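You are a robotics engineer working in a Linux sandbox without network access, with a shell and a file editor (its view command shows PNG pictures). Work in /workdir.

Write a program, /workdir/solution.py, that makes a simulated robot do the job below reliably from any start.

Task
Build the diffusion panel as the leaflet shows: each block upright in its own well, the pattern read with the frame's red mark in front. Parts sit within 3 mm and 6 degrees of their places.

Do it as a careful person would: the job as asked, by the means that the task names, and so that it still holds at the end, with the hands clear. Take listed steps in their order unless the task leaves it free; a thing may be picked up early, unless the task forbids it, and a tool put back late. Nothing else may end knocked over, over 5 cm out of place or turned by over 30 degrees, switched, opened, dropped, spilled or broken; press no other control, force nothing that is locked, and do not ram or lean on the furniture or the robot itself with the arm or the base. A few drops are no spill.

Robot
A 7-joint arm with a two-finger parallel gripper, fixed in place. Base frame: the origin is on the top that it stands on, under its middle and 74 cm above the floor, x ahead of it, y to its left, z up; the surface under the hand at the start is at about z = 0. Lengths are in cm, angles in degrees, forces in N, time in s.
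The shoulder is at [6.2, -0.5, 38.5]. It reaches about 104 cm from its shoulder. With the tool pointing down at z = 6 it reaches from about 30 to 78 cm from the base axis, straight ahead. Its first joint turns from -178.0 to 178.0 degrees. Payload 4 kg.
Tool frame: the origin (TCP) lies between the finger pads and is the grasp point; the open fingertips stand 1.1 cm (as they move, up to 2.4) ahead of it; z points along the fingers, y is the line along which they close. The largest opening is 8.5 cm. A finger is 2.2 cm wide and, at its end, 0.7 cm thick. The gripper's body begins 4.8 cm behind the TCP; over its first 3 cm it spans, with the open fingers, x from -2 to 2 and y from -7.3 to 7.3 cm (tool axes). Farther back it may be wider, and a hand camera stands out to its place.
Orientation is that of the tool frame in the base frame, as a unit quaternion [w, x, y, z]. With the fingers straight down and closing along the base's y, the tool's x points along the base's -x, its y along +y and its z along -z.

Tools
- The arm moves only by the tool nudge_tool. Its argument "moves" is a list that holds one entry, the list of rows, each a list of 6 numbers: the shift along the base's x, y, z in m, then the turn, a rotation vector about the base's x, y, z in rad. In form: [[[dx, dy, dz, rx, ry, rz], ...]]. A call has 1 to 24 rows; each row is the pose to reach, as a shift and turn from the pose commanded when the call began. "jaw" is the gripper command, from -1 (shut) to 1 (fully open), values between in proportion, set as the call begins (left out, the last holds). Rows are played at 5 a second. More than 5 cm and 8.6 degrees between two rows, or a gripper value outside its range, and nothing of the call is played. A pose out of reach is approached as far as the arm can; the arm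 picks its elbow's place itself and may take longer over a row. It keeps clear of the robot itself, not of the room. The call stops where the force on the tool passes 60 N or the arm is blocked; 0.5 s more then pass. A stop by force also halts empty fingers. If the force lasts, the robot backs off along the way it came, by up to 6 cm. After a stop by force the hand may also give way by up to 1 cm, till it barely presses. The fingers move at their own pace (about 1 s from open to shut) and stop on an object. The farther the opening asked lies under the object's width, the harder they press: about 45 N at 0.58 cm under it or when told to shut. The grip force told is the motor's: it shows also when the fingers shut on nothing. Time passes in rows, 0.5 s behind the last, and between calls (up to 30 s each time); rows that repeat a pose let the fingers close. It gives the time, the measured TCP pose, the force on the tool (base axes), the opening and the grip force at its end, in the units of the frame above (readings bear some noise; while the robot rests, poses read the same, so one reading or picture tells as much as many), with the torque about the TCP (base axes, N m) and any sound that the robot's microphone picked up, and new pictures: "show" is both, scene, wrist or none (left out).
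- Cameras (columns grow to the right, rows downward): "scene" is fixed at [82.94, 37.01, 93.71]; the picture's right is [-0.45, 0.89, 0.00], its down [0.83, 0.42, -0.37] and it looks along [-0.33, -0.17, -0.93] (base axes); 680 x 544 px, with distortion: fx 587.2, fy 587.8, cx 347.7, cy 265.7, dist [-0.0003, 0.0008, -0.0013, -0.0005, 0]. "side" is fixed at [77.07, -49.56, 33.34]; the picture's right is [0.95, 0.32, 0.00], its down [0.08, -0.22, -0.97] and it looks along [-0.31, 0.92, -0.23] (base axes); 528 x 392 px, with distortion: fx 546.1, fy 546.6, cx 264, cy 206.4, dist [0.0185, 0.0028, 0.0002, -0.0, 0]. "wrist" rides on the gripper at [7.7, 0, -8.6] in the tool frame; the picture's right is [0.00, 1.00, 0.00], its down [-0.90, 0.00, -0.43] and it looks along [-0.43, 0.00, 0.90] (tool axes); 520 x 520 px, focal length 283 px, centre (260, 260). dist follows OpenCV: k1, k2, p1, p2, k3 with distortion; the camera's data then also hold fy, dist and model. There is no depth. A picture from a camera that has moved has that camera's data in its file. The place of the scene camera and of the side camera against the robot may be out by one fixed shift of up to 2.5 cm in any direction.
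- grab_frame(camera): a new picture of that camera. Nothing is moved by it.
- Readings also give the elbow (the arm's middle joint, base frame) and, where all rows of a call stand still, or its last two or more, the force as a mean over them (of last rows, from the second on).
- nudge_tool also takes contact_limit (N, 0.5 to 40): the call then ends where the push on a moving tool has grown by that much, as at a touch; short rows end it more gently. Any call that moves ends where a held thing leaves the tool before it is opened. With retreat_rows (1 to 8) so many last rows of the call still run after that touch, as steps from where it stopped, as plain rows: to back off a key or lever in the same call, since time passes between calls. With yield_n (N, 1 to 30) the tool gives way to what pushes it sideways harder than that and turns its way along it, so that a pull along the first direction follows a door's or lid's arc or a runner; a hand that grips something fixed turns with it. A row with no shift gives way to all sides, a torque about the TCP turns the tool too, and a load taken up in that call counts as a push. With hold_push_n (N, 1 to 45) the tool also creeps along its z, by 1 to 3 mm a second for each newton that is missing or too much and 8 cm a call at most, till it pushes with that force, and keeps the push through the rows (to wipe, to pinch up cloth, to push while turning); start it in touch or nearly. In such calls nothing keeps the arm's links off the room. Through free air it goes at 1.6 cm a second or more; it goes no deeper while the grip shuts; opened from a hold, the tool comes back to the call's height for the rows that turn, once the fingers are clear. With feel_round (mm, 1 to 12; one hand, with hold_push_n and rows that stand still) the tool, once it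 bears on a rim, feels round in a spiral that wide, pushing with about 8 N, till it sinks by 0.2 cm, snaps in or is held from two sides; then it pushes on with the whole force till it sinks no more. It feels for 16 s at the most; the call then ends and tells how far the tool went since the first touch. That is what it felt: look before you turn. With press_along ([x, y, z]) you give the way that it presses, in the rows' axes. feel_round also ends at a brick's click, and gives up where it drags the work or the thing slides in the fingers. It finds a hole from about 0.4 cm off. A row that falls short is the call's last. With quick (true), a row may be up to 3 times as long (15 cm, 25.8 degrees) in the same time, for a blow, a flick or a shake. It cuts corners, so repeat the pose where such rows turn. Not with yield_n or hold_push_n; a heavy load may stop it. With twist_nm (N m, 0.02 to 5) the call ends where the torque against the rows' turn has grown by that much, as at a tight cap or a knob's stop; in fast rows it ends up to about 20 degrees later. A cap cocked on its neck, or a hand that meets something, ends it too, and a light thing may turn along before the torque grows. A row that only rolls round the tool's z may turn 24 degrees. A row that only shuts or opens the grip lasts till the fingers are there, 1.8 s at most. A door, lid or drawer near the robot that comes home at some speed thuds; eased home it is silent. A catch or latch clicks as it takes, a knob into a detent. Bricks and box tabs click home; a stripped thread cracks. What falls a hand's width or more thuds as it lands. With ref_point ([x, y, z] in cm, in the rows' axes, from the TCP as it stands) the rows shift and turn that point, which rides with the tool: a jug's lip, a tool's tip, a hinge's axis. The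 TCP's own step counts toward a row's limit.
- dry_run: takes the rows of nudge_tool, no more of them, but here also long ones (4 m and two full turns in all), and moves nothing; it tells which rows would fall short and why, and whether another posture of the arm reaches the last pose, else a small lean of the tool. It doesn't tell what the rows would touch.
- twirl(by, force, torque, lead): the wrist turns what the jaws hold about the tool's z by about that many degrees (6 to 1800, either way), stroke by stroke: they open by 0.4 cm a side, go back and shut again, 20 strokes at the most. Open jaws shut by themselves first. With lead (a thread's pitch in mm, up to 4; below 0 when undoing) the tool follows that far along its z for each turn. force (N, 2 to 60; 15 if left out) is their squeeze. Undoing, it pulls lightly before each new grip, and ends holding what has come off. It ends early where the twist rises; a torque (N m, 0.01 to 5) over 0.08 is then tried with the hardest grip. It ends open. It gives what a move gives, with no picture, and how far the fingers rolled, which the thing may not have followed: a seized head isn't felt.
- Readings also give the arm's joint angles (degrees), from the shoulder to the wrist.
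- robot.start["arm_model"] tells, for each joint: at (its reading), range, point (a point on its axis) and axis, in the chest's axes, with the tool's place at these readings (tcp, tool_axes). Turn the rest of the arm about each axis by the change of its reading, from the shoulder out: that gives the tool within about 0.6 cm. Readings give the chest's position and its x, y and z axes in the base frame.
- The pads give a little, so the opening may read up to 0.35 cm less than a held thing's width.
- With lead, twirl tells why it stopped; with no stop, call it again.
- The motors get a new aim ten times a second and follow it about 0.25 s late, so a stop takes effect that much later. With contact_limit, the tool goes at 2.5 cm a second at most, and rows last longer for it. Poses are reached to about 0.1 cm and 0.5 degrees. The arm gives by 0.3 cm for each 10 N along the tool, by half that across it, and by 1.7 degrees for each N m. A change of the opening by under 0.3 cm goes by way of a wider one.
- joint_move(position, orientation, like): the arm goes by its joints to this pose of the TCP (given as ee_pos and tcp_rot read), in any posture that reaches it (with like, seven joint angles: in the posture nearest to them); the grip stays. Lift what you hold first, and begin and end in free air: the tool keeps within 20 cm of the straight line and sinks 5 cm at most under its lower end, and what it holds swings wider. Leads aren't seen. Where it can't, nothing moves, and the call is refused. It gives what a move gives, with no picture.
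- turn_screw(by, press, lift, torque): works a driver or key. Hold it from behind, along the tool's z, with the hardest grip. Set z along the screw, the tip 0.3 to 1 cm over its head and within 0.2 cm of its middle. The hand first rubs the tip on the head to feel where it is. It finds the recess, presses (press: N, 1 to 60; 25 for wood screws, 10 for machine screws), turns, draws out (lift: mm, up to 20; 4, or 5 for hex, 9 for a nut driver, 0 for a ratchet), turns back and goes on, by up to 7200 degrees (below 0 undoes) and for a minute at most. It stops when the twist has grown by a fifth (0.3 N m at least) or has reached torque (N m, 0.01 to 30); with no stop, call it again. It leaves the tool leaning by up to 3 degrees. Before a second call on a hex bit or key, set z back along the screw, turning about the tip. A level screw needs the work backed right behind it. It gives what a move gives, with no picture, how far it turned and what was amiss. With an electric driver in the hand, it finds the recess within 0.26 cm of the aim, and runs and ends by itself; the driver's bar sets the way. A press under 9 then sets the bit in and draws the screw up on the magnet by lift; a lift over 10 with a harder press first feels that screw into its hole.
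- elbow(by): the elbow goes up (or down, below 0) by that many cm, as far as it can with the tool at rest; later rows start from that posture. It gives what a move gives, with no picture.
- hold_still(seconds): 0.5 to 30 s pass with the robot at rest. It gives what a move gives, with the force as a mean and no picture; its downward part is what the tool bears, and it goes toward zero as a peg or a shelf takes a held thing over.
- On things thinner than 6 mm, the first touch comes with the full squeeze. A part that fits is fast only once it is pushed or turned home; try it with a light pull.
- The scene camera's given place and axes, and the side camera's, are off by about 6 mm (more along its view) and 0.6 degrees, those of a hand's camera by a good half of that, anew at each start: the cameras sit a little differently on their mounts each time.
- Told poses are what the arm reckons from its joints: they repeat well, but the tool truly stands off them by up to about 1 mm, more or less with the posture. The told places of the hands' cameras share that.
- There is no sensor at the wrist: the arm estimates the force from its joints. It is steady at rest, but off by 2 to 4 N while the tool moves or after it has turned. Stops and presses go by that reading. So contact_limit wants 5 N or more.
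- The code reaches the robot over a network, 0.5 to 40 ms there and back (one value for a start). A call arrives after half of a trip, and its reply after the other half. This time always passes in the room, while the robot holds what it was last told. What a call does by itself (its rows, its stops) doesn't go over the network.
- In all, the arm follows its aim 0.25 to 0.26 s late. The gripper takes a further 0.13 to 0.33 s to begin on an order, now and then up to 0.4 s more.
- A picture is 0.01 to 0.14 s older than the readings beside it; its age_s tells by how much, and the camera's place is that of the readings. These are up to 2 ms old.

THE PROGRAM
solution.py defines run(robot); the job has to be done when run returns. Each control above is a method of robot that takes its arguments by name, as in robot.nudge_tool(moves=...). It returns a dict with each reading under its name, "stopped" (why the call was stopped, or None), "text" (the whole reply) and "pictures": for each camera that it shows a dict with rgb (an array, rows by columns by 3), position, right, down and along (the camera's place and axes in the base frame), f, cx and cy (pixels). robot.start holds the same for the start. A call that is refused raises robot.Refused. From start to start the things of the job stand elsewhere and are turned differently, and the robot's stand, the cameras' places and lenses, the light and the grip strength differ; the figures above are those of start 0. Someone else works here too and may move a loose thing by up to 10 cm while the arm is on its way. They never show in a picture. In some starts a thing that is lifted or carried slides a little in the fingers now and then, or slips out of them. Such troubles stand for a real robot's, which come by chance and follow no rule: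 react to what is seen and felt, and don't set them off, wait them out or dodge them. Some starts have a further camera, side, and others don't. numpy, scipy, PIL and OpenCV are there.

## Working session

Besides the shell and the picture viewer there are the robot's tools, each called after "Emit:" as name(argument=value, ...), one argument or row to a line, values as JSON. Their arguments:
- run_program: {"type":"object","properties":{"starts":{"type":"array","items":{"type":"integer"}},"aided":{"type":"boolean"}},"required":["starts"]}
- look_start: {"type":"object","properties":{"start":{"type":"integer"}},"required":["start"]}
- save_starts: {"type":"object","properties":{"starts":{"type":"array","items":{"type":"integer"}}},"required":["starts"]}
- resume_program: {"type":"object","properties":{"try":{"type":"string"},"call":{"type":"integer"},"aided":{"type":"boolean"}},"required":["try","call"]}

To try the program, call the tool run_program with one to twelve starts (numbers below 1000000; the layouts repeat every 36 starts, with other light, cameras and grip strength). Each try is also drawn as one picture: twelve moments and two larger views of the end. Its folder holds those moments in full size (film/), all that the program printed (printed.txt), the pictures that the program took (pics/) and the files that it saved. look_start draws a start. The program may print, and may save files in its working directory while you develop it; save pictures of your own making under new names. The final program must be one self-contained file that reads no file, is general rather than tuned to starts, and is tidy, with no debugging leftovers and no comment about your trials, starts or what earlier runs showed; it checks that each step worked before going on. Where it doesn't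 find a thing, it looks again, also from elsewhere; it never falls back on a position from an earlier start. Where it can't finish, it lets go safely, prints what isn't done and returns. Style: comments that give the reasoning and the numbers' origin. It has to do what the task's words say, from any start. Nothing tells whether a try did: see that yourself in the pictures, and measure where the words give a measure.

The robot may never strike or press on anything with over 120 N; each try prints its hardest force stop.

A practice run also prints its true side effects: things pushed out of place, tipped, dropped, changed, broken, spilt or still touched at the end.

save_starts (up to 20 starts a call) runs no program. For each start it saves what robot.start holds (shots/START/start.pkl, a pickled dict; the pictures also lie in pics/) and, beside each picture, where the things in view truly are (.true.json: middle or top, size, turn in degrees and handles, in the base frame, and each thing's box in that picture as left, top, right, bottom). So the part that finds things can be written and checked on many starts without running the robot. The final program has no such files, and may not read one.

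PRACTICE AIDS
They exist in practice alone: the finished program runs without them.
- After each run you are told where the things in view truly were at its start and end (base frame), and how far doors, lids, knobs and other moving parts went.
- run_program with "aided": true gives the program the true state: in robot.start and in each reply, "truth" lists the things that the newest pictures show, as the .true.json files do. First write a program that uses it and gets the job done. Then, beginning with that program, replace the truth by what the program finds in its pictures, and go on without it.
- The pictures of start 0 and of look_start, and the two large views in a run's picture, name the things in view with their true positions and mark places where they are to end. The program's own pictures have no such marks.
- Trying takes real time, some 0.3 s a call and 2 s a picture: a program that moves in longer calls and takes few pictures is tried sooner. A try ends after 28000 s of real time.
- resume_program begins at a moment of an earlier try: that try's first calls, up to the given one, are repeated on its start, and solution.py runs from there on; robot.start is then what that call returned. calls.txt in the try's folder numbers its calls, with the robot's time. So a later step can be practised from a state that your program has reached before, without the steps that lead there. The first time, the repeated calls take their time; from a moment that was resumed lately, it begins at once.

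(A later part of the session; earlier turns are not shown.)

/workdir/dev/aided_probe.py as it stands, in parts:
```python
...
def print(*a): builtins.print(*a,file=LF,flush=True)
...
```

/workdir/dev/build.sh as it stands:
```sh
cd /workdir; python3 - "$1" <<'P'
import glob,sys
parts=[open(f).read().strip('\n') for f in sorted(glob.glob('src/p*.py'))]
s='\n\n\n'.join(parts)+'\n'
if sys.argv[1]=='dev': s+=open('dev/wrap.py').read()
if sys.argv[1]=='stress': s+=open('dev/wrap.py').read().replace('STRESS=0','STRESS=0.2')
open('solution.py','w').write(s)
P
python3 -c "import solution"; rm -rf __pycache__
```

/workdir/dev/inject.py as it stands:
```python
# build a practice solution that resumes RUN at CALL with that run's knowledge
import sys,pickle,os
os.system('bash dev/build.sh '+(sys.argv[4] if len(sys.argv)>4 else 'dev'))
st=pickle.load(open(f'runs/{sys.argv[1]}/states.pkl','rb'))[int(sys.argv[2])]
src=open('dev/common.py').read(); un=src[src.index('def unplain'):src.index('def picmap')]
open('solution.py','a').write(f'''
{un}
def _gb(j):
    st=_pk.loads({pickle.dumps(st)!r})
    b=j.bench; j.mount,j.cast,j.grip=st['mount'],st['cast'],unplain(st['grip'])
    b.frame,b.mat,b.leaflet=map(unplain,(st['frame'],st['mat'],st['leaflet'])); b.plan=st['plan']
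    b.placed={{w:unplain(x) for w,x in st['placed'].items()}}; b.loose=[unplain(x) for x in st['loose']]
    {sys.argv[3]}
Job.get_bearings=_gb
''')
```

```bash
cd /workdir; cat dev/chk.py; python3 dev/chk.py 020
```

```text
import sys,glob,pickle,numpy as np,cv2
P=['TBCOT','OCTBC','BOBCO','CTOTB']
ims=[]
for d in sorted(glob.glob(f'/workdir/runs/{sys.argv[1]}_*')):
    im=cv2.imread(d+'/film.png'); a=im[600:1000,70:570][130:400,60:480]; b=im[600:870,760:1160]
    fs=sorted(glob.glob(d+'/pics/*_wrist.png'),key=lambda f:int(f.split('/')[-1].split('_')[0]))
    w=cv2.imread(fs[-1])[20:320,90:430]; s=cv2.imread(sorted(glob.glob(d+'/film/*'))[-1]); s=cv2.resize(s[140:,40:],(440,300),interpolation=cv2.INTER_AREA)
    t=np.hstack([s,w]); cv2.putText(t,d.split('_')[-1],(5,20),0,.7,(255,0,0),2); ims.append(t)
    try: log=pickle.load(open(d+'/log.pkl','rb'))
    except: continue
    tr=[l[2]['truth'] for l in log if l[2].get('truth')]
    if not tr: continue
    tr=tr[-1]; fr=[x for x in tr if x['name']=='panel frame'][0]; 
    print(d[14:],len(tr),max(min(x['tilt'],180-x['tilt']) for x in tr))
while len(ims)%2: ims.append(ims[0]*0)
cv2.imwrite('/workdir/dev/a.png',np.vstack([np.hstack(ims[i:i+2]) for i in range(0,len(ims),2)]))
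```

View /workdir/dev/a.png

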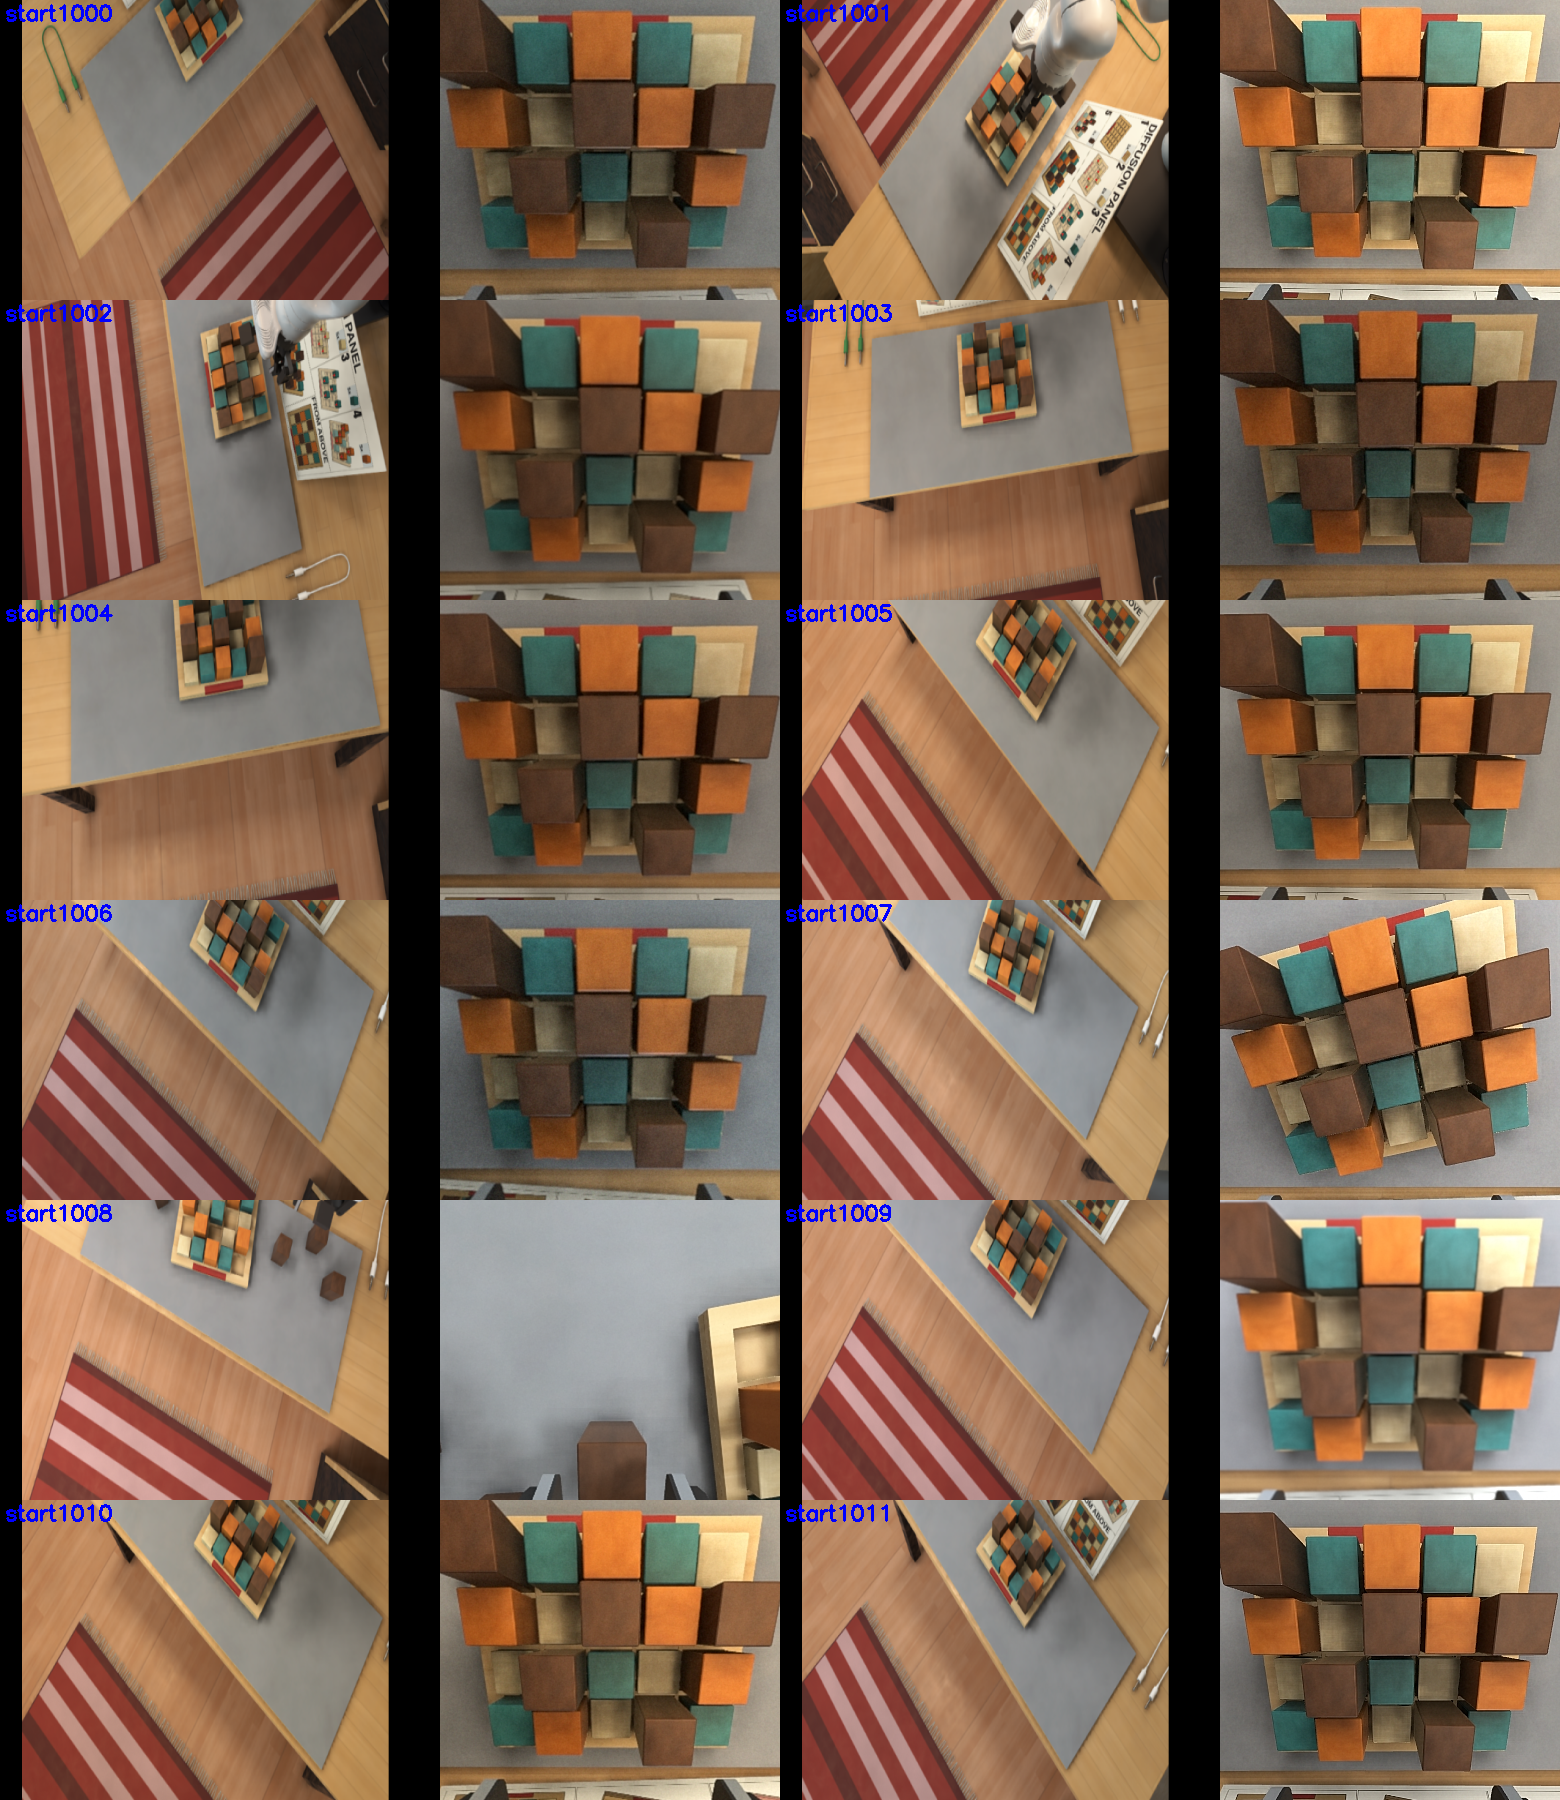

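```bash
cd /workdir; python3 - <<'E'
import pickle,numpy as np
st=pickle.load(open('dev/j1008.pkl','rb'))
a=np.radians(3); st['loose'].append(('Block',3,np.array([45.3,-5,5.4]),np.array([[np.cos(a),-np.sin(a),0],[np.sin(a),np.cos(a),0],[0,0,1]]),None,9999))
pickle.dump({294:st},open('runs/020_start1008/states.pkl','wb'))
E
python3 dev/inject.py 020_start1008 294 'pass' dev
```

```text
(no output)
```

Emit:
resume_program(
  try="020_start1008",
  call=294,
  aided=true,
)

```text
start 1008: the program ran to its end; ended at 1073 s after 132 calls; force stops 0; side effects: none; picture: runs/022_start1008/film.png
truly, at the start (base frame, cm): panel frame middle [46.8, 27.0, 2.2], turned 90.0 degrees; panel block middle [52.3, 2.0, 3.4], turned 86.0 degrees; panel block middle [45.3, -5.0, 5.4], turned 93.0 degrees; panel block middle [52.3, 45.0, 2.4], turned 91.0 degrees; panel block middle [44.8, 53.7, 4.4], turned 169.0 degrees; panel block middle [45.3, 9.0, 3.4], turned 87.0 degrees; panel block middle [38.3, 45.0, 4.4], turned 94.0 degrees; panel block middle [59.3, 45.0, 2.4], turned 92.0 degrees; panel block middle [52.3, 52.0, 3.4], turned 90.0 degrees; panel block middle [38.3, 2.0, 5.4], turned 88.0 degrees; panel block middle [59.3, 2.0, 2.4], turned 86.0 degrees; panel block middle [45.3, 59.0, 5.4], turned 93.0 degrees; panel block middle [51.0, -3.6, 4.4], turned 84.0 degrees; panel block middle [52.3, 59.0, 5.4], turned 89.0 degrees; panel block middle [57.9, 10.3, 2.4], turned 1.0 degrees; panel block middle [36.7, 8.5, 4.4], turned -45.0 degrees
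truly, at the end (base frame, cm): panel frame middle [46.8, 26.9, 2.2], turned 90.0 degrees; panel block middle [52.9, 31.1, 4.9], turned 0.0 degrees; panel block middle [40.7, 22.8, 6.9], turned -180.0 degrees; panel block middle [48.8, 31.0, 3.9], turned 90.0 degrees; panel block middle [52.9, 26.9, 5.9], turned 90.0 degrees; panel block middle [40.6, 35.1, 4.9], turned 0.0 degrees; panel block middle [48.9, 22.8, 5.9], turned 90.0 degrees; panel block middle [44.7, 35.1, 3.9], turned -180.0 degrees; panel block middle [44.8, 26.9, 4.9], turned 0.0 degrees; panel block middle [52.9, 35.1, 6.9], turned -180.0 degrees; panel block middle [44.8, 22.9, 3.9], turned 90.0 degrees; panel block middle [48.9, 27.0, 6.9], turned 90.0 degrees; panel block middle [40.7, 31.0, 5.9], turned 0.0 degrees; panel block middle [48.9, 18.7, 6.9], turned 91.0 degrees; panel block middle [40.6, 26.9, 3.9], turned 0.0 degrees; panel block middle [44.8, 18.8, 5.9], turned 0.0 degrees
[1] one of the brown blocks has gone from its place.
[29] the hand didn't get there (out of reach).
[132] The panel is built.
retries (0, 'feel', 0, 'elbow', 2, 'drops', 0, 'calls', 133) cpu 60
```

```bash
cd /workdir; grep -E "pick [CTOB]|DROP|PRINT|take_stock|STOP|SPECIAL" runs/022_start1008/log.txt | cut -c1-170 | head -16
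```

```text
[0 t=727.4] pick B[38.33  1.95  5.4 ] lean 0 cost 0.0 tilt 0 head -3 open 5.2 [0.   0.   4.12] (0, 1)
[1 t=730.3] PRINT Looking again, as one of the brown blocks has gone from its place.
[6 t=740.0] take_stock done missing [0, 0, 0, 0] placed 14 strays ['T[40.68 19.47  4.89] lean 69', 'B[43.14  1.43  2.7 ] lean 90']
[6 t=740.0] pick T[40.68 19.47  4.89] lean 69 cost 4.3 tilt 26 head -3 open 6.6 [-0.33 -0.    2.53] T[51.83  8.48  2.7 ] lean 90
[22 t=802.8] take_stock done missing [0, 0, 0, 0] placed 14 strays ['B[43.14  1.38  2.7 ] lean 90', 'T[51.88  8.48  2.7 ] lean 90']
[22 t=802.8] pick B[43.14  1.38  2.7 ] lean 90 cost 8.8 tilt 30 head 96 open 5.2 [ 2.1  -0.    3.12] B[47.33 -0.52  5.4 ] lean 0
[29 t=827.5] STOP None [-2.2, 0.6, 0.4] [48.72, -0.56, 14.92] [-2.6, 78.3, -4.7, 41.0, 2.9, 117.6, 3.9]
[29 t=827.5] PRINT Looking again, as the hand didn't get there (out of reach).
[34 t=837.9] take_stock done missing [0, 0, 0, 0] placed 14 strays ['T[51.86  8.53  2.7 ] lean 90']
[40 t=853.2] pick T[51.86  8.53  2.7 ] lean 90 cost 12.9 tilt 30 head -90 open 5.2 [0.11 0.   4.04] T[59.33 -5.02  3.4 ] lean 0
[53 t=884.6] SPECIAL elbow 
[54 t=889.6] STOP None [-0.4, 1.0, 0.5] [56.79, -7.42, 13.19] [-48.8, 61.0, -12.7, 110.9, -85.3, 49.2, 169.2]
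[55 t=893.3] SPECIAL elbow 
[56 t=895.1] STOP None [-1.1, 1.1, -1.0] [47.94, -1.47, 21.1] [11.8, 30.0, 19.9, 108.5, -14.4, 43.9, 16.1]
[60 t=902.4] take_stock done missing [0, 0, 0, 0] placed 14 strays []
[60 t=902.4] pick T[59.36 -5.06  3.4 ] lean 0 cost 2.6 tilt 15 head -45 open 5.2 [-0.37 -0.    2.31] (0, 0)
```

```bash
cd /workdir; python3 - <<'E'
import pickle
log=pickle.load(open('runs/022_start1008/log.pkl','rb'))
for i in (0,1,28,29): r=log[i][2]; print(i,r['ee_pos'],r['width'],r['gripper_force'],r['tcp_rot'])
print(log[29][2]['text'][:300]); print(log[29][1]['moves'][0][-1])
E
```

```text
0 [43.24, 23.31, 21.3] 3.6 33.2 [0.002, 0.985, 0.0, -0.172]
1 [38.31, 1.99, 14.52] 5.21 0.0 [-0.002, 1.0, -0.02, -0.003]
28 [43.47, -1.86, 16.84] 3.6 33.9 [-0.192, 0.649, 0.716, 0.172]
29 [48.72, -0.56, 14.92] 3.6 33.8 [-0.032, 0.879, 0.037, -0.475]
time_s: 827.5
ee_pos: [48.72, -0.56, 14.92]
tcp_rot: [-0.032, 0.879, 0.037, -0.475]
force: [-2.2, 0.6, 0.4]
moment: [-0.24, -0.18, 0.11]
width: 3.6
gripper_force: 33.8
joint angles: [-2.6, 78.3, -4.7, 41.0, 2.9, 117.6, 3.9]
elbow: [47.1, -2.4, 47.1]
out of reach, approached as far as the arm can: ro
[0.0542673816720756, 0.013991737598359377, -0.02059491607584196, -1.281204898708282, 1.1567677157697853, -1.278900425777029]
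```

```bash
cd /workdir; bash dev/build.sh dev
```

```text
(no output)
```

Emit:
run_program(
  starts=[2020,2021,2022,2023,2024,2025,2026,2027,2028,2029,2030,2031],
  aided=true,
)

```text
start 2020: the program ran to its end; ended at 609 s after 252 calls; force stops 0; side effects: none; picture: runs/023_start2020/film.png
truly, at the start (base frame, cm): panel frame middle [46.4, 25.8, 2.2], turned 2.0 degrees; panel block middle [52.3, -3.0, 3.4], turned 86.0 degrees; panel block middle [45.3, -10.0, 5.4], turned 93.0 degrees; panel block middle [52.3, 40.0, 2.4], turned 91.0 degrees; panel block middle [45.3, 47.0, 4.4], turned 89.0 degrees; panel block middle [44.4, 2.6, 3.4], turned -175.0 degrees; panel block middle [38.3, 40.0, 4.4], turned 94.0 degrees; panel block middle [59.3, 40.0, 2.4], turned 92.0 degrees; panel block middle [52.3, 47.0, 3.4], turned 90.0 degrees; panel block middle [38.3, -3.0, 5.4], turned 88.0 degrees; panel block middle [59.3, -3.0, 2.4], turned 86.0 degrees; panel block middle [45.3, 54.0, 5.4], turned 93.0 degrees; panel block middle [52.3, -10.0, 4.4], turned 91.0 degrees; panel block middle [52.3, 54.0, 5.4], turned 89.0 degrees; panel block middle [59.3, 4.0, 2.4], turned 87.0 degrees; panel block middle [38.3, 4.0, 4.4], turned 94.0 degrees
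truly, at the end (base frame, cm): panel frame middle [46.4, 25.8, 2.2], turned 2.0 degrees; panel block middle [54.3, 32.3, 4.9], turned 92.0 degrees; panel block middle [50.4, 28.0, 6.9], turned 2.0 degrees; panel block middle [38.5, 19.4, 3.9], turned 92.0 degrees; panel block middle [54.6, 24.1, 5.9], turned 2.0 degrees; panel block middle [50.7, 19.8, 4.9], turned -88.0 degrees; panel block middle [38.1, 27.5, 5.9], turned 92.0 degrees; panel block middle [54.5, 28.2, 3.9], turned -178.0 degrees; panel block middle [42.6, 19.6, 4.9], turned 2.0 degrees; panel block middle [42.1, 31.8, 6.9], turned 92.0 degrees; panel block middle [42.2, 27.7, 3.9], turned 92.0 degrees; panel block middle [54.8, 20.0, 6.9], turned 2.0 degrees; panel block middle [50.2, 32.1, 5.9], turned 92.0 degrees; panel block middle [46.5, 23.8, 6.9], turned 92.0 degrees; panel block middle [46.1, 32.0, 3.9], turned 92.0 degrees; panel block middle [42.4, 23.6, 5.9], turned 92.0 degrees
[107] one of the orange blocks has gone from its place.
[252] The panel is built.
retries (0, 'feel', 0, 'elbow', 2, 'drops', 0, 'calls', 253) cpu 68

start 2021: the program ran to its end; ended at 674 s after 284 calls; force stops 0; side effects: none; picture: runs/023_start2021/film.png
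truly, at the start (base frame, cm): panel frame middle [47.2, 27.3, 2.2], turned 89.0 degrees; panel block middle [52.5, 2.3, 3.4], turned 85.0 degrees; panel block middle [45.4, -4.7, 5.4], turned 92.0 degrees; panel block middle [52.9, 45.3, 2.4], turned 90.0 degrees; panel block middle [45.9, 52.3, 4.4], turned 88.0 degrees; panel block middle [45.5, 9.3, 3.4], turned 86.0 degrees; panel block middle [40.4, 43.9, 4.4], turned 60.0 degrees; panel block middle [59.2, 43.9, 2.4], turned -137.0 degrees; panel block middle [54.3, 52.0, 3.4], turned 178.0 degrees; panel block middle [38.5, 2.4, 5.4], turned 87.0 degrees; panel block middle [59.5, 2.2, 2.4], turned 85.0 degrees; panel block middle [46.0, 59.3, 5.4], turned 92.0 degrees; panel block middle [52.4, -4.7, 4.4], turned 90.0 degrees; panel block middle [53.0, 59.3, 5.4], turned 88.0 degrees; panel block middle [59.5, 9.2, 2.4], turned 86.0 degrees; panel block middle [38.5, 9.4, 4.4], turned 93.0 degrees
truly, at the end (base frame, cm): panel frame middle [47.2, 27.3, 2.2], turned 89.0 degrees; panel block middle [45.2, 27.3, 4.9], turned 89.0 degrees; panel block middle [41.1, 23.3, 6.9], turned 89.0 degrees; panel block middle [53.3, 19.1, 3.9], turned 89.0 degrees; panel block middle [53.4, 27.3, 5.9], turned 89.0 degrees; panel block middle [53.4, 31.3, 4.9], turned -1.0 degrees; panel block middle [45.1, 19.1, 5.9], turned 89.0 degrees; panel block middle [45.3, 35.5, 3.9], turned 180.0 degrees; panel block middle [53.3, 23.2, 4.9], turned 179.0 degrees; panel block middle [53.4, 35.4, 6.9], turned 90.0 degrees; panel block middle [45.1, 23.2, 3.9], turned 89.0 degrees; panel block middle [49.2, 19.1, 6.9], turned 90.0 degrees; panel block middle [41.1, 31.5, 5.9], turned 180.0 degrees; panel block middle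 [49.3, 27.3, 6.9], turned 0.0 degrees; panel block middle [41.1, 27.4, 3.9], turned 89.0 degrees; panel block middle [49.4, 35.6, 5.9], turned 180.0 degrees
[55] the cream block has left the fingers.
[172] the orange block has left the fingers.
[284] The panel is built.
retries (0, 'feel', 0, 'elbow', 2, 'drops', 0, 'calls', 285) cpu 72

start 2022: the program ran to its end; ended at 567 s after 242 calls; force stops 0; side effects: none; picture: runs/023_start2022/film.png
truly, at the start (base frame, cm): panel frame middle [46.8, 27.0, 2.2], turned 90.0 degrees; panel block middle [52.3, 2.0, 3.4], turned 86.0 degrees; panel block middle [45.3, -5.0, 5.4], turned 93.0 degrees; panel block middle [52.3, 45.0, 2.4], turned 91.0 degrees; panel block middle [45.3, 52.0, 4.4], turned 89.0 degrees; panel block middle [45.3, 9.0, 3.4], turned 87.0 degrees; panel block middle [38.3, 45.0, 4.4], turned 94.0 degrees; panel block middle [60.1, 46.4, 2.4], turned -125.0 degrees; panel block middle [52.0, 53.5, 3.4], turned 103.0 degrees; panel block middle [38.3, 2.0, 5.4], turned 88.0 degrees; panel block middle [60.8, 0.5, 2.4], turned -84.0 degrees; panel block middle [45.3, 59.0, 5.4], turned 93.0 degrees; panel block middle [52.3, -5.0, 4.4], turned 91.0 degrees; panel block middle [52.3, 59.0, 5.4], turned 89.0 degrees; panel block middle [59.3, 9.0, 2.4], turned 87.0 degrees; panel block middle [38.3, 9.0, 4.4], turned 94.0 degrees
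truly, at the end (base frame, cm): panel frame middle [46.8, 27.0, 2.2], turned 90.0 degrees; panel block middle [44.8, 27.0, 4.9], turned 90.0 degrees; panel block middle [40.7, 22.9, 6.9], turned 90.0 degrees; panel block middle [40.6, 27.0, 3.9], turned 90.0 degrees; panel block middle [48.9, 35.3, 5.9], turned 90.0 degrees; panel block middle [40.6, 35.3, 4.9], turned 90.0 degrees; panel block middle [44.8, 18.8, 5.9], turned -180.0 degrees; panel block middle [52.9, 18.8, 3.9], turned -180.0 degrees; panel block middle [53.0, 31.1, 4.9], turned 180.0 degrees; panel block middle [44.8, 31.1, 6.9], turned 90.0 degrees; panel block middle [44.7, 35.2, 3.9], turned -90.0 degrees; panel block middle [48.9, 27.0, 6.9], turned 90.0 degrees; panel block middle [40.6, 31.1, 5.9], turned 0.0 degrees; panel block middle [48.9, 18.8, 6.9], turned 90.0 degrees; panel block middle [44.7, 22.9, 3.9], turned 90.0 degrees; panel block middle [48.9, 22.9, 5.9], turned 180.0 degrees
[242] The panel is built.
retries (0, 'feel', 0, 'elbow', 1, 'drops', 0, 'calls', 243) cpu 59

start 2023: the program ran to its end; ended at 595 s after 252 calls; force stops 0; side effects: none; picture: runs/023_start2023/film.png
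truly, at the start (base frame, cm): panel frame middle [47.8, 31.4, 2.2], turned 90.0 degrees; panel block middle [53.4, 6.4, 3.4], turned 86.0 degrees; panel block middle [46.4, -0.6, 5.4], turned 93.0 degrees; panel block middle [53.3, 49.4, 2.4], turned 91.0 degrees; panel block middle [46.3, 56.4, 4.4], turned 89.0 degrees; panel block middle [46.4, 13.4, 3.4], turned 87.0 degrees; panel block middle [39.3, 49.4, 4.4], turned 94.0 degrees; panel block middle [60.3, 49.4, 2.4], turned 92.0 degrees; panel block middle [54.2, 57.4, 3.4], turned -57.0 degrees; panel block middle [39.4, 6.4, 5.4], turned 88.0 degrees; panel block middle [60.4, 6.4, 2.4], turned 86.0 degrees; panel block middle [46.3, 63.4, 5.4], turned 93.0 degrees; panel block middle [55.2, -1.2, 4.4], turned 161.0 degrees; panel block middle [54.9, 63.8, 5.4], turned 93.0 degrees; panel block middle [60.4, 13.4, 2.4], turned 87.0 degrees; panel block middle [39.4, 13.4, 4.4], turned 94.0 degrees
truly, at the end (base frame, cm): panel frame middle [47.9, 31.4, 2.2], turned 90.0 degrees; panel block middle [41.7, 23.2, 4.9], turned 90.0 degrees; panel block middle [41.8, 27.3, 6.9], turned 90.0 degrees; panel block middle [45.8, 39.6, 3.9], turned 90.0 degrees; panel block middle [49.9, 39.6, 5.9], turned 90.0 degrees; panel block middle [41.7, 39.6, 4.9], turned 90.0 degrees; panel block middle [45.8, 23.2, 5.9], turned -180.0 degrees; panel block middle [54.1, 23.2, 3.9], turned 180.0 degrees; panel block middle [54.0, 27.3, 4.9], turned -90.0 degrees; panel block middle [45.8, 35.5, 6.9], turned 90.0 degrees; panel block middle [45.8, 27.3, 3.9], turned 90.0 degrees; panel block middle [49.9, 23.2, 6.9], turned 90.0 degrees; panel block middle [41.7, 35.4, 5.9], turned 90.0 degrees; panel block middle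 [49.9, 31.4, 6.9], turned 0.0 degrees; panel block middle [41.8, 31.4, 3.9], turned 90.0 degrees; panel block middle [50.0, 27.3, 5.9], turned 180.0 degrees
[27] the cream block isn't where it was.
[252] The panel is built.
retries (0, 'feel', 0, 'elbow', 0, 'drops', 0, 'calls', 253) cpu 69

start 2024: the program ran to its end; ended at 585 s after 247 calls; force stops 0; side effects: none; picture: runs/023_start2024/film.png
truly, at the start (base frame, cm): panel frame middle [47.3, 28.7, 2.2], turned 90.0 degrees; panel block middle [54.5, 3.0, 3.4], turned -85.0 degrees; panel block middle [45.7, -3.3, 5.4], turned 93.0 degrees; panel block middle [52.9, 46.7, 2.4], turned 91.0 degrees; panel block middle [45.9, 53.7, 4.4], turned 89.0 degrees; panel block middle [45.8, 10.7, 3.4], turned 87.0 degrees; panel block middle [38.9, 46.8, 4.4], turned 94.0 degrees; panel block middle [59.9, 46.7, 2.4], turned 92.0 degrees; panel block middle [52.9, 53.7, 3.4], turned 90.0 degrees; panel block middle [38.8, 3.8, 5.4], turned 88.0 degrees; panel block middle [59.8, 3.7, 2.4], turned 86.0 degrees; panel block middle [45.9, 60.7, 5.4], turned 93.0 degrees; panel block middle [52.7, -3.3, 4.4], turned 91.0 degrees; panel block middle [52.9, 60.7, 5.4], turned 89.0 degrees; panel block middle [59.8, 10.7, 2.4], turned 87.0 degrees; panel block middle [38.8, 10.8, 4.4], turned 94.0 degrees
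truly, at the end (base frame, cm): panel frame middle [47.4, 28.7, 2.2], turned 90.0 degrees; panel block middle [41.3, 20.5, 4.9], turned 0.0 degrees; panel block middle [41.3, 24.6, 6.9], turned 90.0 degrees; panel block middle [49.5, 32.8, 3.9], turned 90.0 degrees; panel block middle [49.5, 36.9, 5.9], turned 90.0 degrees; panel block middle [45.4, 28.7, 4.9], turned 90.0 degrees; panel block middle [45.4, 20.6, 5.9], turned -180.0 degrees; panel block middle [53.6, 20.5, 3.9], turned -180.0 degrees; panel block middle [53.6, 32.9, 4.9], turned 0.0 degrees; panel block middle [45.4, 32.9, 6.9], turned 90.0 degrees; panel block middle [45.4, 24.7, 3.9], turned 90.0 degrees; panel block middle [49.5, 20.6, 6.9], turned 90.0 degrees; panel block middle [41.3, 32.8, 5.9], turned 0.0 degrees; panel block middle [49.4, 28.8, 6.9], turned 1.0 degrees; panel block middle [41.3, 28.7, 3.9], turned 90.0 degrees; panel block middle [49.5, 24.7, 5.9], turned -180.0 degrees
[247] The panel is built.
retries (0, 'feel', 0, 'elbow', 1, 'drops', 0, 'calls', 248) cpu 63

start 2025: the program ran to its end; ended at 260 s after 81 calls; force stops 0; side effects: none; picture: runs/023_start2025/film.png
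truly, at the start (base frame, cm): panel frame middle [46.8, 27.0, 2.2], turned 90.0 degrees; panel block middle [53.7, 2.3, 3.4], turned -1.0 degrees; panel block middle [45.3, -5.0, 5.4], turned 93.0 degrees; panel block middle [52.3, 45.0, 2.4], turned 91.0 degrees; panel block middle [46.2, 51.0, 4.4], turned -124.0 degrees; panel block middle [45.3, 9.0, 3.4], turned 87.0 degrees; panel block middle [38.3, 45.0, 4.4], turned 94.0 degrees; panel block middle [60.6, 44.8, 2.4], turned -177.0 degrees; panel block middle [52.3, 52.0, 3.4], turned 90.0 degrees; panel block middle [38.3, 2.0, 5.4], turned 88.0 degrees; panel block middle [60.8, 1.6, 2.4], turned -83.0 degrees; panel block middle [45.3, 59.0, 5.4], turned 93.0 degrees; panel block middle [52.3, -5.0, 4.4], turned 91.0 degrees; panel block middle [52.3, 59.0, 5.4], turned 89.0 degrees; panel block middle [60.6, 9.3, 2.4], turned 174.0 degrees; panel block middle [38.3, 9.0, 4.4], turned 94.0 degrees
truly, at the end (base frame, cm): panel frame middle [46.8, 27.0, 2.2], turned 90.0 degrees; panel block middle [53.7, 2.3, 3.4], turned -1.0 degrees; panel block middle [45.3, -5.0, 5.4], turned 93.0 degrees; panel block middle [52.3, 45.0, 2.4], turned 91.0 degrees; panel block middle [46.2, 51.0, 4.4], turned -124.0 degrees; panel block middle [45.3, 9.0, 3.4], turned 87.0 degrees; panel block middle [38.3, 45.0, 4.4], turned 94.0 degrees; panel block middle [60.6, 44.8, 2.4], turned -177.0 degrees; panel block middle [52.3, 52.0, 3.4], turned 90.0 degrees; panel block middle [38.3, 2.0, 5.4], turned 88.0 degrees; panel block middle [60.8, 1.6, 2.4], turned -83.0 degrees; panel block middle [45.3, 59.0, 5.4], turned 93.0 degrees; panel block middle [52.3, -5.0, 4.4], turned 91.0 degrees; panel block middle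 [52.3, 59.0, 5.4], turned 89.0 degrees; panel block middle [60.6, 9.3, 2.4], turned 174.0 degrees; panel block middle [38.3, 9.0, 4.4], turned 94.0 degrees
[26] Starting over, as the leaflet's plan can't be read.
[53] Starting over, as the leaflet's plan can't be read.
[80] Starting over, as the leaflet's plan can't be read.
[81] Not done: no block in the wells [(0, 0), (0, 1), (0, 2), (0, 3), (0, 4), (1, 0), (1, 1), (1, 2), (1, 3), (1, 4), (2, 0), (2, 1), (2, 2), (2, 3), (2, 4), (3, 0), (3, 1), (3, 2), (3, 3), (3, 4)] (row from the back, column from the left).
retries (0, 'feel', 0, 'elbow', 2, 'drops', 0, 'calls', 82) cpu 105

start 2026: the program ran to its end; ended at 585 s after 242 calls; force stops 0; side effects: none; picture: runs/023_start2026/film.png
truly, at the start (base frame, cm): panel frame middle [46.8, 27.0, 2.2], turned 90.0 degrees; panel block middle [52.3, 2.0, 3.4], turned 86.0 degrees; panel block middle [43.7, -4.2, 5.4], turned 87.0 degrees; panel block middle [52.3, 45.0, 2.4], turned 91.0 degrees; panel block middle [44.4, 51.0, 4.4], turned -49.0 degrees; panel block middle [45.3, 9.0, 3.4], turned 87.0 degrees; panel block middle [38.3, 45.0, 4.4], turned 94.0 degrees; panel block middle [57.8, 45.4, 2.4], turned -65.0 degrees; panel block middle [50.7, 52.5, 3.4], turned 25.0 degrees; panel block middle [38.3, 2.0, 5.4], turned 88.0 degrees; panel block middle [59.3, 2.0, 2.4], turned 86.0 degrees; panel block middle [46.3, 59.3, 5.4], turned 104.0 degrees; panel block middle [52.3, -5.0, 4.4], turned 91.0 degrees; panel block middle [52.3, 59.0, 5.4], turned 89.0 degrees; panel block middle [59.3, 9.0, 2.4], turned 87.0 degrees; panel block middle [38.3, 9.0, 4.4], turned 94.0 degrees
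truly, at the end (base frame, cm): panel frame middle [46.8, 27.0, 2.2], turned 90.0 degrees; panel block middle [44.8, 27.0, 4.9], turned 90.0 degrees; panel block middle [40.7, 22.9, 6.9], turned 90.0 degrees; panel block middle [44.7, 35.2, 3.9], turned 90.0 degrees; panel block middle [44.8, 18.8, 5.9], turned -90.0 degrees; panel block middle [40.7, 35.2, 4.9], turned 90.0 degrees; panel block middle [48.9, 22.9, 5.9], turned -180.0 degrees; panel block middle [48.8, 31.1, 3.9], turned 0.0 degrees; panel block middle [52.9, 31.1, 4.9], turned 90.0 degrees; panel block middle [44.8, 31.1, 6.9], turned 90.0 degrees; panel block middle [44.8, 22.9, 3.9], turned 90.0 degrees; panel block middle [48.9, 27.0, 6.9], turned 90.0 degrees; panel block middle [40.7, 31.1, 5.9], turned -180.0 degrees; panel block middle [48.9, 18.8, 6.9], turned 90.0 degrees; panel block middle [40.6, 27.0, 3.9], turned 89.0 degrees; panel block middle [48.9, 35.2, 5.9], turned -180.0 degrees
[242] The panel is built.
retries (0, 'feel', 0, 'elbow', 0, 'drops', 0, 'calls', 243) cpu 67

start 2027: the program ran to its end; ended at 588 s after 250 calls; force stops 0; side effects: none; picture: runs/023_start2027/film.png
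truly, at the start (base frame, cm): panel frame middle [46.8, 27.0, 2.2], turned 90.0 degrees; panel block middle [51.2, 0.0, 3.4], turned 4.0 degrees; panel block middle [45.3, -5.0, 5.4], turned 93.0 degrees; panel block middle [52.3, 45.0, 2.4], turned 91.0 degrees; panel block middle [45.3, 52.0, 4.4], turned 89.0 degrees; panel block middle [45.3, 9.0, 3.4], turned 87.0 degrees; panel block middle [38.3, 45.0, 4.4], turned 94.0 degrees; panel block middle [59.3, 45.0, 2.4], turned 92.0 degrees; panel block middle [52.3, 52.0, 3.4], turned 90.0 degrees; panel block middle [38.3, 2.0, 5.4], turned 88.0 degrees; panel block middle [58.0, 1.5, 2.4], turned 8.0 degrees; panel block middle [45.3, 59.0, 5.4], turned 93.0 degrees; panel block middle [52.3, -5.0, 4.4], turned 91.0 degrees; panel block middle [52.3, 59.0, 5.4], turned 89.0 degrees; panel block middle [59.3, 9.0, 2.4], turned 87.0 degrees; panel block middle [38.3, 9.0, 4.4], turned 94.0 degrees
truly, at the end (base frame, cm): panel frame middle [46.8, 27.0, 2.2], turned 90.0 degrees; panel block middle [52.9, 31.1, 4.9], turned 90.0 degrees; panel block middle [40.7, 22.9, 6.9], turned 90.0 degrees; panel block middle [48.9, 31.1, 3.9], turned 90.0 degrees; panel block middle [48.9, 35.2, 5.9], turned 90.0 degrees; panel block middle [40.6, 35.2, 4.9], turned 90.0 degrees; panel block middle [44.8, 18.8, 5.9], turned -180.0 degrees; panel block middle [44.8, 35.2, 3.9], turned -180.0 degrees; panel block middle [53.0, 22.8, 4.9], turned -180.0 degrees; panel block middle [44.8, 31.1, 6.9], turned 90.0 degrees; panel block middle [44.8, 22.9, 3.9], turned 0.0 degrees; panel block middle [48.9, 27.0, 6.9], turned 90.0 degrees; panel block middle [40.7, 31.0, 5.9], turned 0.0 degrees; panel block middle [48.9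, 18.8, 6.9], turned 90.0 degrees; panel block middle [40.7, 26.9, 3.9], turned 90.0 degrees; panel block middle [48.9, 22.9, 5.9], turned -180.0 degrees
[16] the cream block isn't where it was.
[250] The panel is built.
retries (0, 'feel', 0, 'elbow', 1, 'drops', 0, 'calls', 251) cpu 68

start 2028: the program ran to its end; ended at 608 s after 252 calls; force stops 0; side effects: none; picture: runs/023_start2028/film.png
truly, at the start (base frame, cm): panel frame middle [46.8, 27.0, 2.2], turned 90.0 degrees; panel block middle [52.3, 2.0, 3.4], turned 86.0 degrees; panel block middle [45.3, -5.0, 5.4], turned 93.0 degrees; panel block middle [52.3, 45.0, 2.4], turned 91.0 degrees; panel block middle [44.8, 53.3, 4.4], turned 139.0 degrees; panel block middle [45.3, 9.0, 3.4], turned 87.0 degrees; panel block middle [40.3, 44.6, 4.4], turned -2.0 degrees; panel block middle [59.3, 45.0, 2.4], turned 92.0 degrees; panel block middle [52.3, 52.0, 3.4], turned 90.0 degrees; panel block middle [38.3, 2.0, 5.4], turned 88.0 degrees; panel block middle [60.4, 0.3, 2.4], turned -133.0 degrees; panel block middle [45.3, 59.0, 5.4], turned 93.0 degrees; panel block middle [52.3, -5.0, 4.4], turned 91.0 degrees; panel block middle [52.3, 59.0, 5.4], turned 89.0 degrees; panel block middle [59.3, 9.0, 2.4], turned 87.0 degrees; panel block middle [38.3, 9.0, 4.4], turned 94.0 degrees
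truly, at the end (base frame, cm): panel frame middle [46.8, 27.0, 2.2], turned 90.0 degrees; panel block middle [44.8, 27.0, 4.9], turned 90.0 degrees; panel block middle [40.7, 22.9, 6.9], turned 90.0 degrees; panel block middle [48.9, 31.1, 3.9], turned 90.0 degrees; panel block middle [53.0, 27.0, 5.9], turned -180.0 degrees; panel block middle [53.0, 23.0, 4.9], turned 90.0 degrees; panel block middle [48.9, 23.0, 5.9], turned -90.0 degrees; panel block middle [44.7, 35.2, 3.9], turned -180.0 degrees; panel block middle [53.0, 31.1, 4.9], turned 0.0 degrees; panel block middle [44.8, 31.1, 6.9], turned 90.0 degrees; panel block middle [44.8, 23.0, 3.9], turned -90.0 degrees; panel block middle [48.9, 27.0, 6.9], turned 90.0 degrees; panel block middle [40.7, 31.1, 5.9], turned -180.0 degrees; panel block middle [48.9, 18.8, 6.9], turned 90.0 degrees; panel block middle [40.6, 27.0, 3.9], turned 90.0 degrees; panel block middle [44.7, 18.8, 5.9], turned 180.0 degrees
[27] the cream block isn't where it was.
[252] The panel is built.
retries (0, 'feel', 0, 'elbow', 2, 'drops', 0, 'calls', 253) cpu 72

start 2029: the program ran to its end; ended at 626 s after 258 calls; force stops 0; side effects: none; picture: runs/023_start2029/film.png
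truly, at the start (base frame, cm): panel frame middle [46.8, 27.0, 2.2], turned 90.0 degrees; panel block middle [52.3, 2.0, 3.4], turned 86.0 degrees; panel block middle [44.3, -7.0, 5.4], turned -156.0 degrees; panel block middle [52.3, 45.0, 2.4], turned 91.0 degrees; panel block middle [45.3, 52.0, 4.4], turned 89.0 degrees; panel block middle [45.3, 9.0, 3.4], turned 87.0 degrees; panel block middle [38.3, 45.0, 4.4], turned 94.0 degrees; panel block middle [59.3, 45.0, 2.4], turned 92.0 degrees; panel block middle [52.3, 52.0, 3.4], turned 90.0 degrees; panel block middle [38.3, 2.0, 5.4], turned 88.0 degrees; panel block middle [59.3, 2.0, 2.4], turned 86.0 degrees; panel block middle [45.3, 59.0, 5.4], turned 93.0 degrees; panel block middle [52.3, -5.0, 4.4], turned 91.0 degrees; panel block middle [51.6, 59.9, 5.4], turned 130.0 degrees; panel block middle [58.6, 10.0, 2.4], turned 75.0 degrees; panel block middle [38.3, 9.0, 4.4], turned 94.0 degrees
truly, at the end (base frame, cm): panel frame middle [46.5, 26.9, 2.2], turned 89.0 degrees; panel block middle [44.5, 26.9, 4.9], turned 89.0 degrees; panel block middle [52.8, 35.0, 6.9], turned 179.0 degrees; panel block middle [48.6, 30.9, 3.9], turned 90.0 degrees; panel block middle [52.6, 26.8, 5.9], turned 90.0 degrees; panel block middle [40.5, 35.2, 4.9], turned 89.0 degrees; panel block middle [48.5, 22.8, 5.9], turned 179.0 degrees; panel block middle [44.6, 35.1, 3.9], turned 179.0 degrees; panel block middle [52.7, 30.9, 4.9], turned 179.0 degrees; panel block middle [40.3, 22.9, 6.9], turned 89.0 degrees; panel block middle [40.4, 27.0, 3.9], turned 89.0 degrees; panel block middle [48.5, 18.6, 6.9], turned 89.0 degrees; panel block middle [40.5, 31.1, 5.9], turned 179.0 degrees; panel block middle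 [48.5, 26.8, 6.9], turned 89.0 degrees; panel block middle [44.4, 22.8, 3.9], turned 89.0 degrees; panel block middle [48.7, 35.0, 5.9], turned 179.0 degrees
[203] the brown block isn't where it was.
[258] The panel is built.
retries (1, 'feel', 1, 'elbow', 2, 'drops', 0, 'calls', 259) cpu 72

start 2030: the program ran to its end; ended at 582 s after 244 calls; force stops 0; side effects: none; picture: runs/023_start2030/film.png
truly, at the start (base frame, cm): panel frame middle [46.8, 27.0, 2.2], turned 90.0 degrees; panel block middle [52.3, 2.0, 3.4], turned 86.0 degrees; panel block middle [46.1, -6.1, 5.4], turned 129.0 degrees; panel block middle [52.3, 45.0, 2.4], turned 91.0 degrees; panel block middle [45.3, 52.0, 4.4], turned 89.0 degrees; panel block middle [44.8, 10.5, 3.4], turned 38.0 degrees; panel block middle [38.7, 43.4, 4.4], turned 93.0 degrees; panel block middle [59.3, 45.0, 2.4], turned 92.0 degrees; panel block middle [52.3, 52.0, 3.4], turned 90.0 degrees; panel block middle [38.3, 2.0, 5.4], turned 88.0 degrees; panel block middle [59.3, 2.0, 2.4], turned 86.0 degrees; panel block middle [45.3, 59.0, 5.4], turned 93.0 degrees; panel block middle [52.3, -5.0, 4.4], turned 91.0 degrees; panel block middle [52.3, 59.0, 5.4], turned 89.0 degrees; panel block middle [59.3, 9.0, 2.4], turned 87.0 degrees; panel block middle [38.3, 9.0, 4.4], turned 94.0 degrees
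truly, at the end (base frame, cm): panel frame middle [46.8, 27.0, 2.2], turned 90.0 degrees; panel block middle [44.8, 27.0, 4.9], turned 90.0 degrees; panel block middle [52.9, 35.2, 6.9], turned 90.0 degrees; panel block middle [48.8, 31.2, 3.9], turned 90.0 degrees; panel block middle [52.9, 27.1, 5.9], turned 90.0 degrees; panel block middle [40.7, 18.8, 4.9], turned 0.0 degrees; panel block middle [44.8, 18.8, 5.9], turned 90.0 degrees; panel block middle [44.8, 35.2, 3.9], turned 180.0 degrees; panel block middle [53.0, 31.1, 4.9], turned 0.0 degrees; panel block middle [40.7, 22.9, 6.9], turned 90.0 degrees; panel block middle [44.7, 22.9, 3.9], turned 90.0 degrees; panel block middle [48.9, 27.1, 6.9], turned 90.0 degrees; panel block middle [40.7, 31.2, 5.9], turned -180.0 degrees; panel block middle [48.9, 18.9, 6.9], turned 90.0 degrees; panel block middle [40.6, 27.1, 3.9], turned 90.0 degrees; panel block middle [48.9, 22.9, 5.9], turned -179.0 degrees
[244] The panel is built.
retries (0, 'feel', 0, 'elbow', 2, 'drops', 0, 'calls', 245) cpu 67

start 2031: the program ran to its end; ended at 609 s after 257 calls; force stops 0; side effects: none; picture: runs/023_start2031/film.png
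truly, at the start (base frame, cm): panel frame middle [36.8, 37.0, 2.2], turned 90.0 degrees; panel block middle [42.3, 12.0, 3.4], turned 86.0 degrees; panel block middle [35.3, 5.0, 5.4], turned 93.0 degrees; panel block middle [42.3, 55.0, 2.4], turned 91.0 degrees; panel block middle [35.3, 62.0, 4.4], turned 89.0 degrees; panel block middle [36.2, 20.3, 3.4], turned -143.0 degrees; panel block middle [30.0, 53.6, 4.4], turned -84.0 degrees; panel block middle [49.3, 55.0, 2.4], turned 92.0 degrees; panel block middle [42.3, 62.0, 3.4], turned 90.0 degrees; panel block middle [28.3, 12.0, 5.4], turned 88.0 degrees; panel block middle [50.5, 13.5, 2.4], turned 178.0 degrees; panel block middle [35.3, 69.0, 5.4], turned 93.0 degrees; panel block middle [42.3, 5.0, 4.4], turned 91.0 degrees; panel block middle [42.3, 69.0, 5.4], turned 89.0 degrees; panel block middle [49.3, 19.0, 2.4], turned 87.0 degrees; panel block middle [29.7, 20.7, 4.4], turned -68.0 degrees
truly, at the end (base frame, cm): panel frame middle [36.8, 37.0, 2.2], turned 90.0 degrees; panel block middle [30.7, 45.2, 4.9], turned 90.0 degrees; panel block middle [30.7, 32.9, 6.9], turned 90.0 degrees; panel block middle [38.9, 41.1, 3.9], turned 90.0 degrees; panel block middle [38.9, 45.2, 5.9], turned 90.0 degrees; panel block middle [30.6, 28.8, 4.9], turned 180.0 degrees; panel block middle [34.8, 28.8, 5.9], turned -90.0 degrees; panel block middle [34.8, 45.2, 3.9], turned 180.0 degrees; panel block middle [43.0, 41.1, 4.9], turned 0.0 degrees; panel block middle [42.9, 45.2, 6.9], turned 90.0 degrees; panel block middle [34.8, 32.9, 3.9], turned 180.0 degrees; panel block middle [38.8, 28.8, 6.9], turned -1.0 degrees; panel block middle [30.7, 41.1, 5.9], turned 0.0 degrees; panel block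 middle [38.9, 37.0, 6.9], turned 0.0 degrees; panel block middle [30.7, 37.0, 3.9], turned 0.0 degrees; panel block middle [38.9, 32.9, 5.9], turned 0.0 degrees
[135] the orange block has left the fingers.
[257] The panel is built.
retries (0, 'feel', 0, 'elbow', 1, 'drops', 0, 'calls', 258) cpu 69
```

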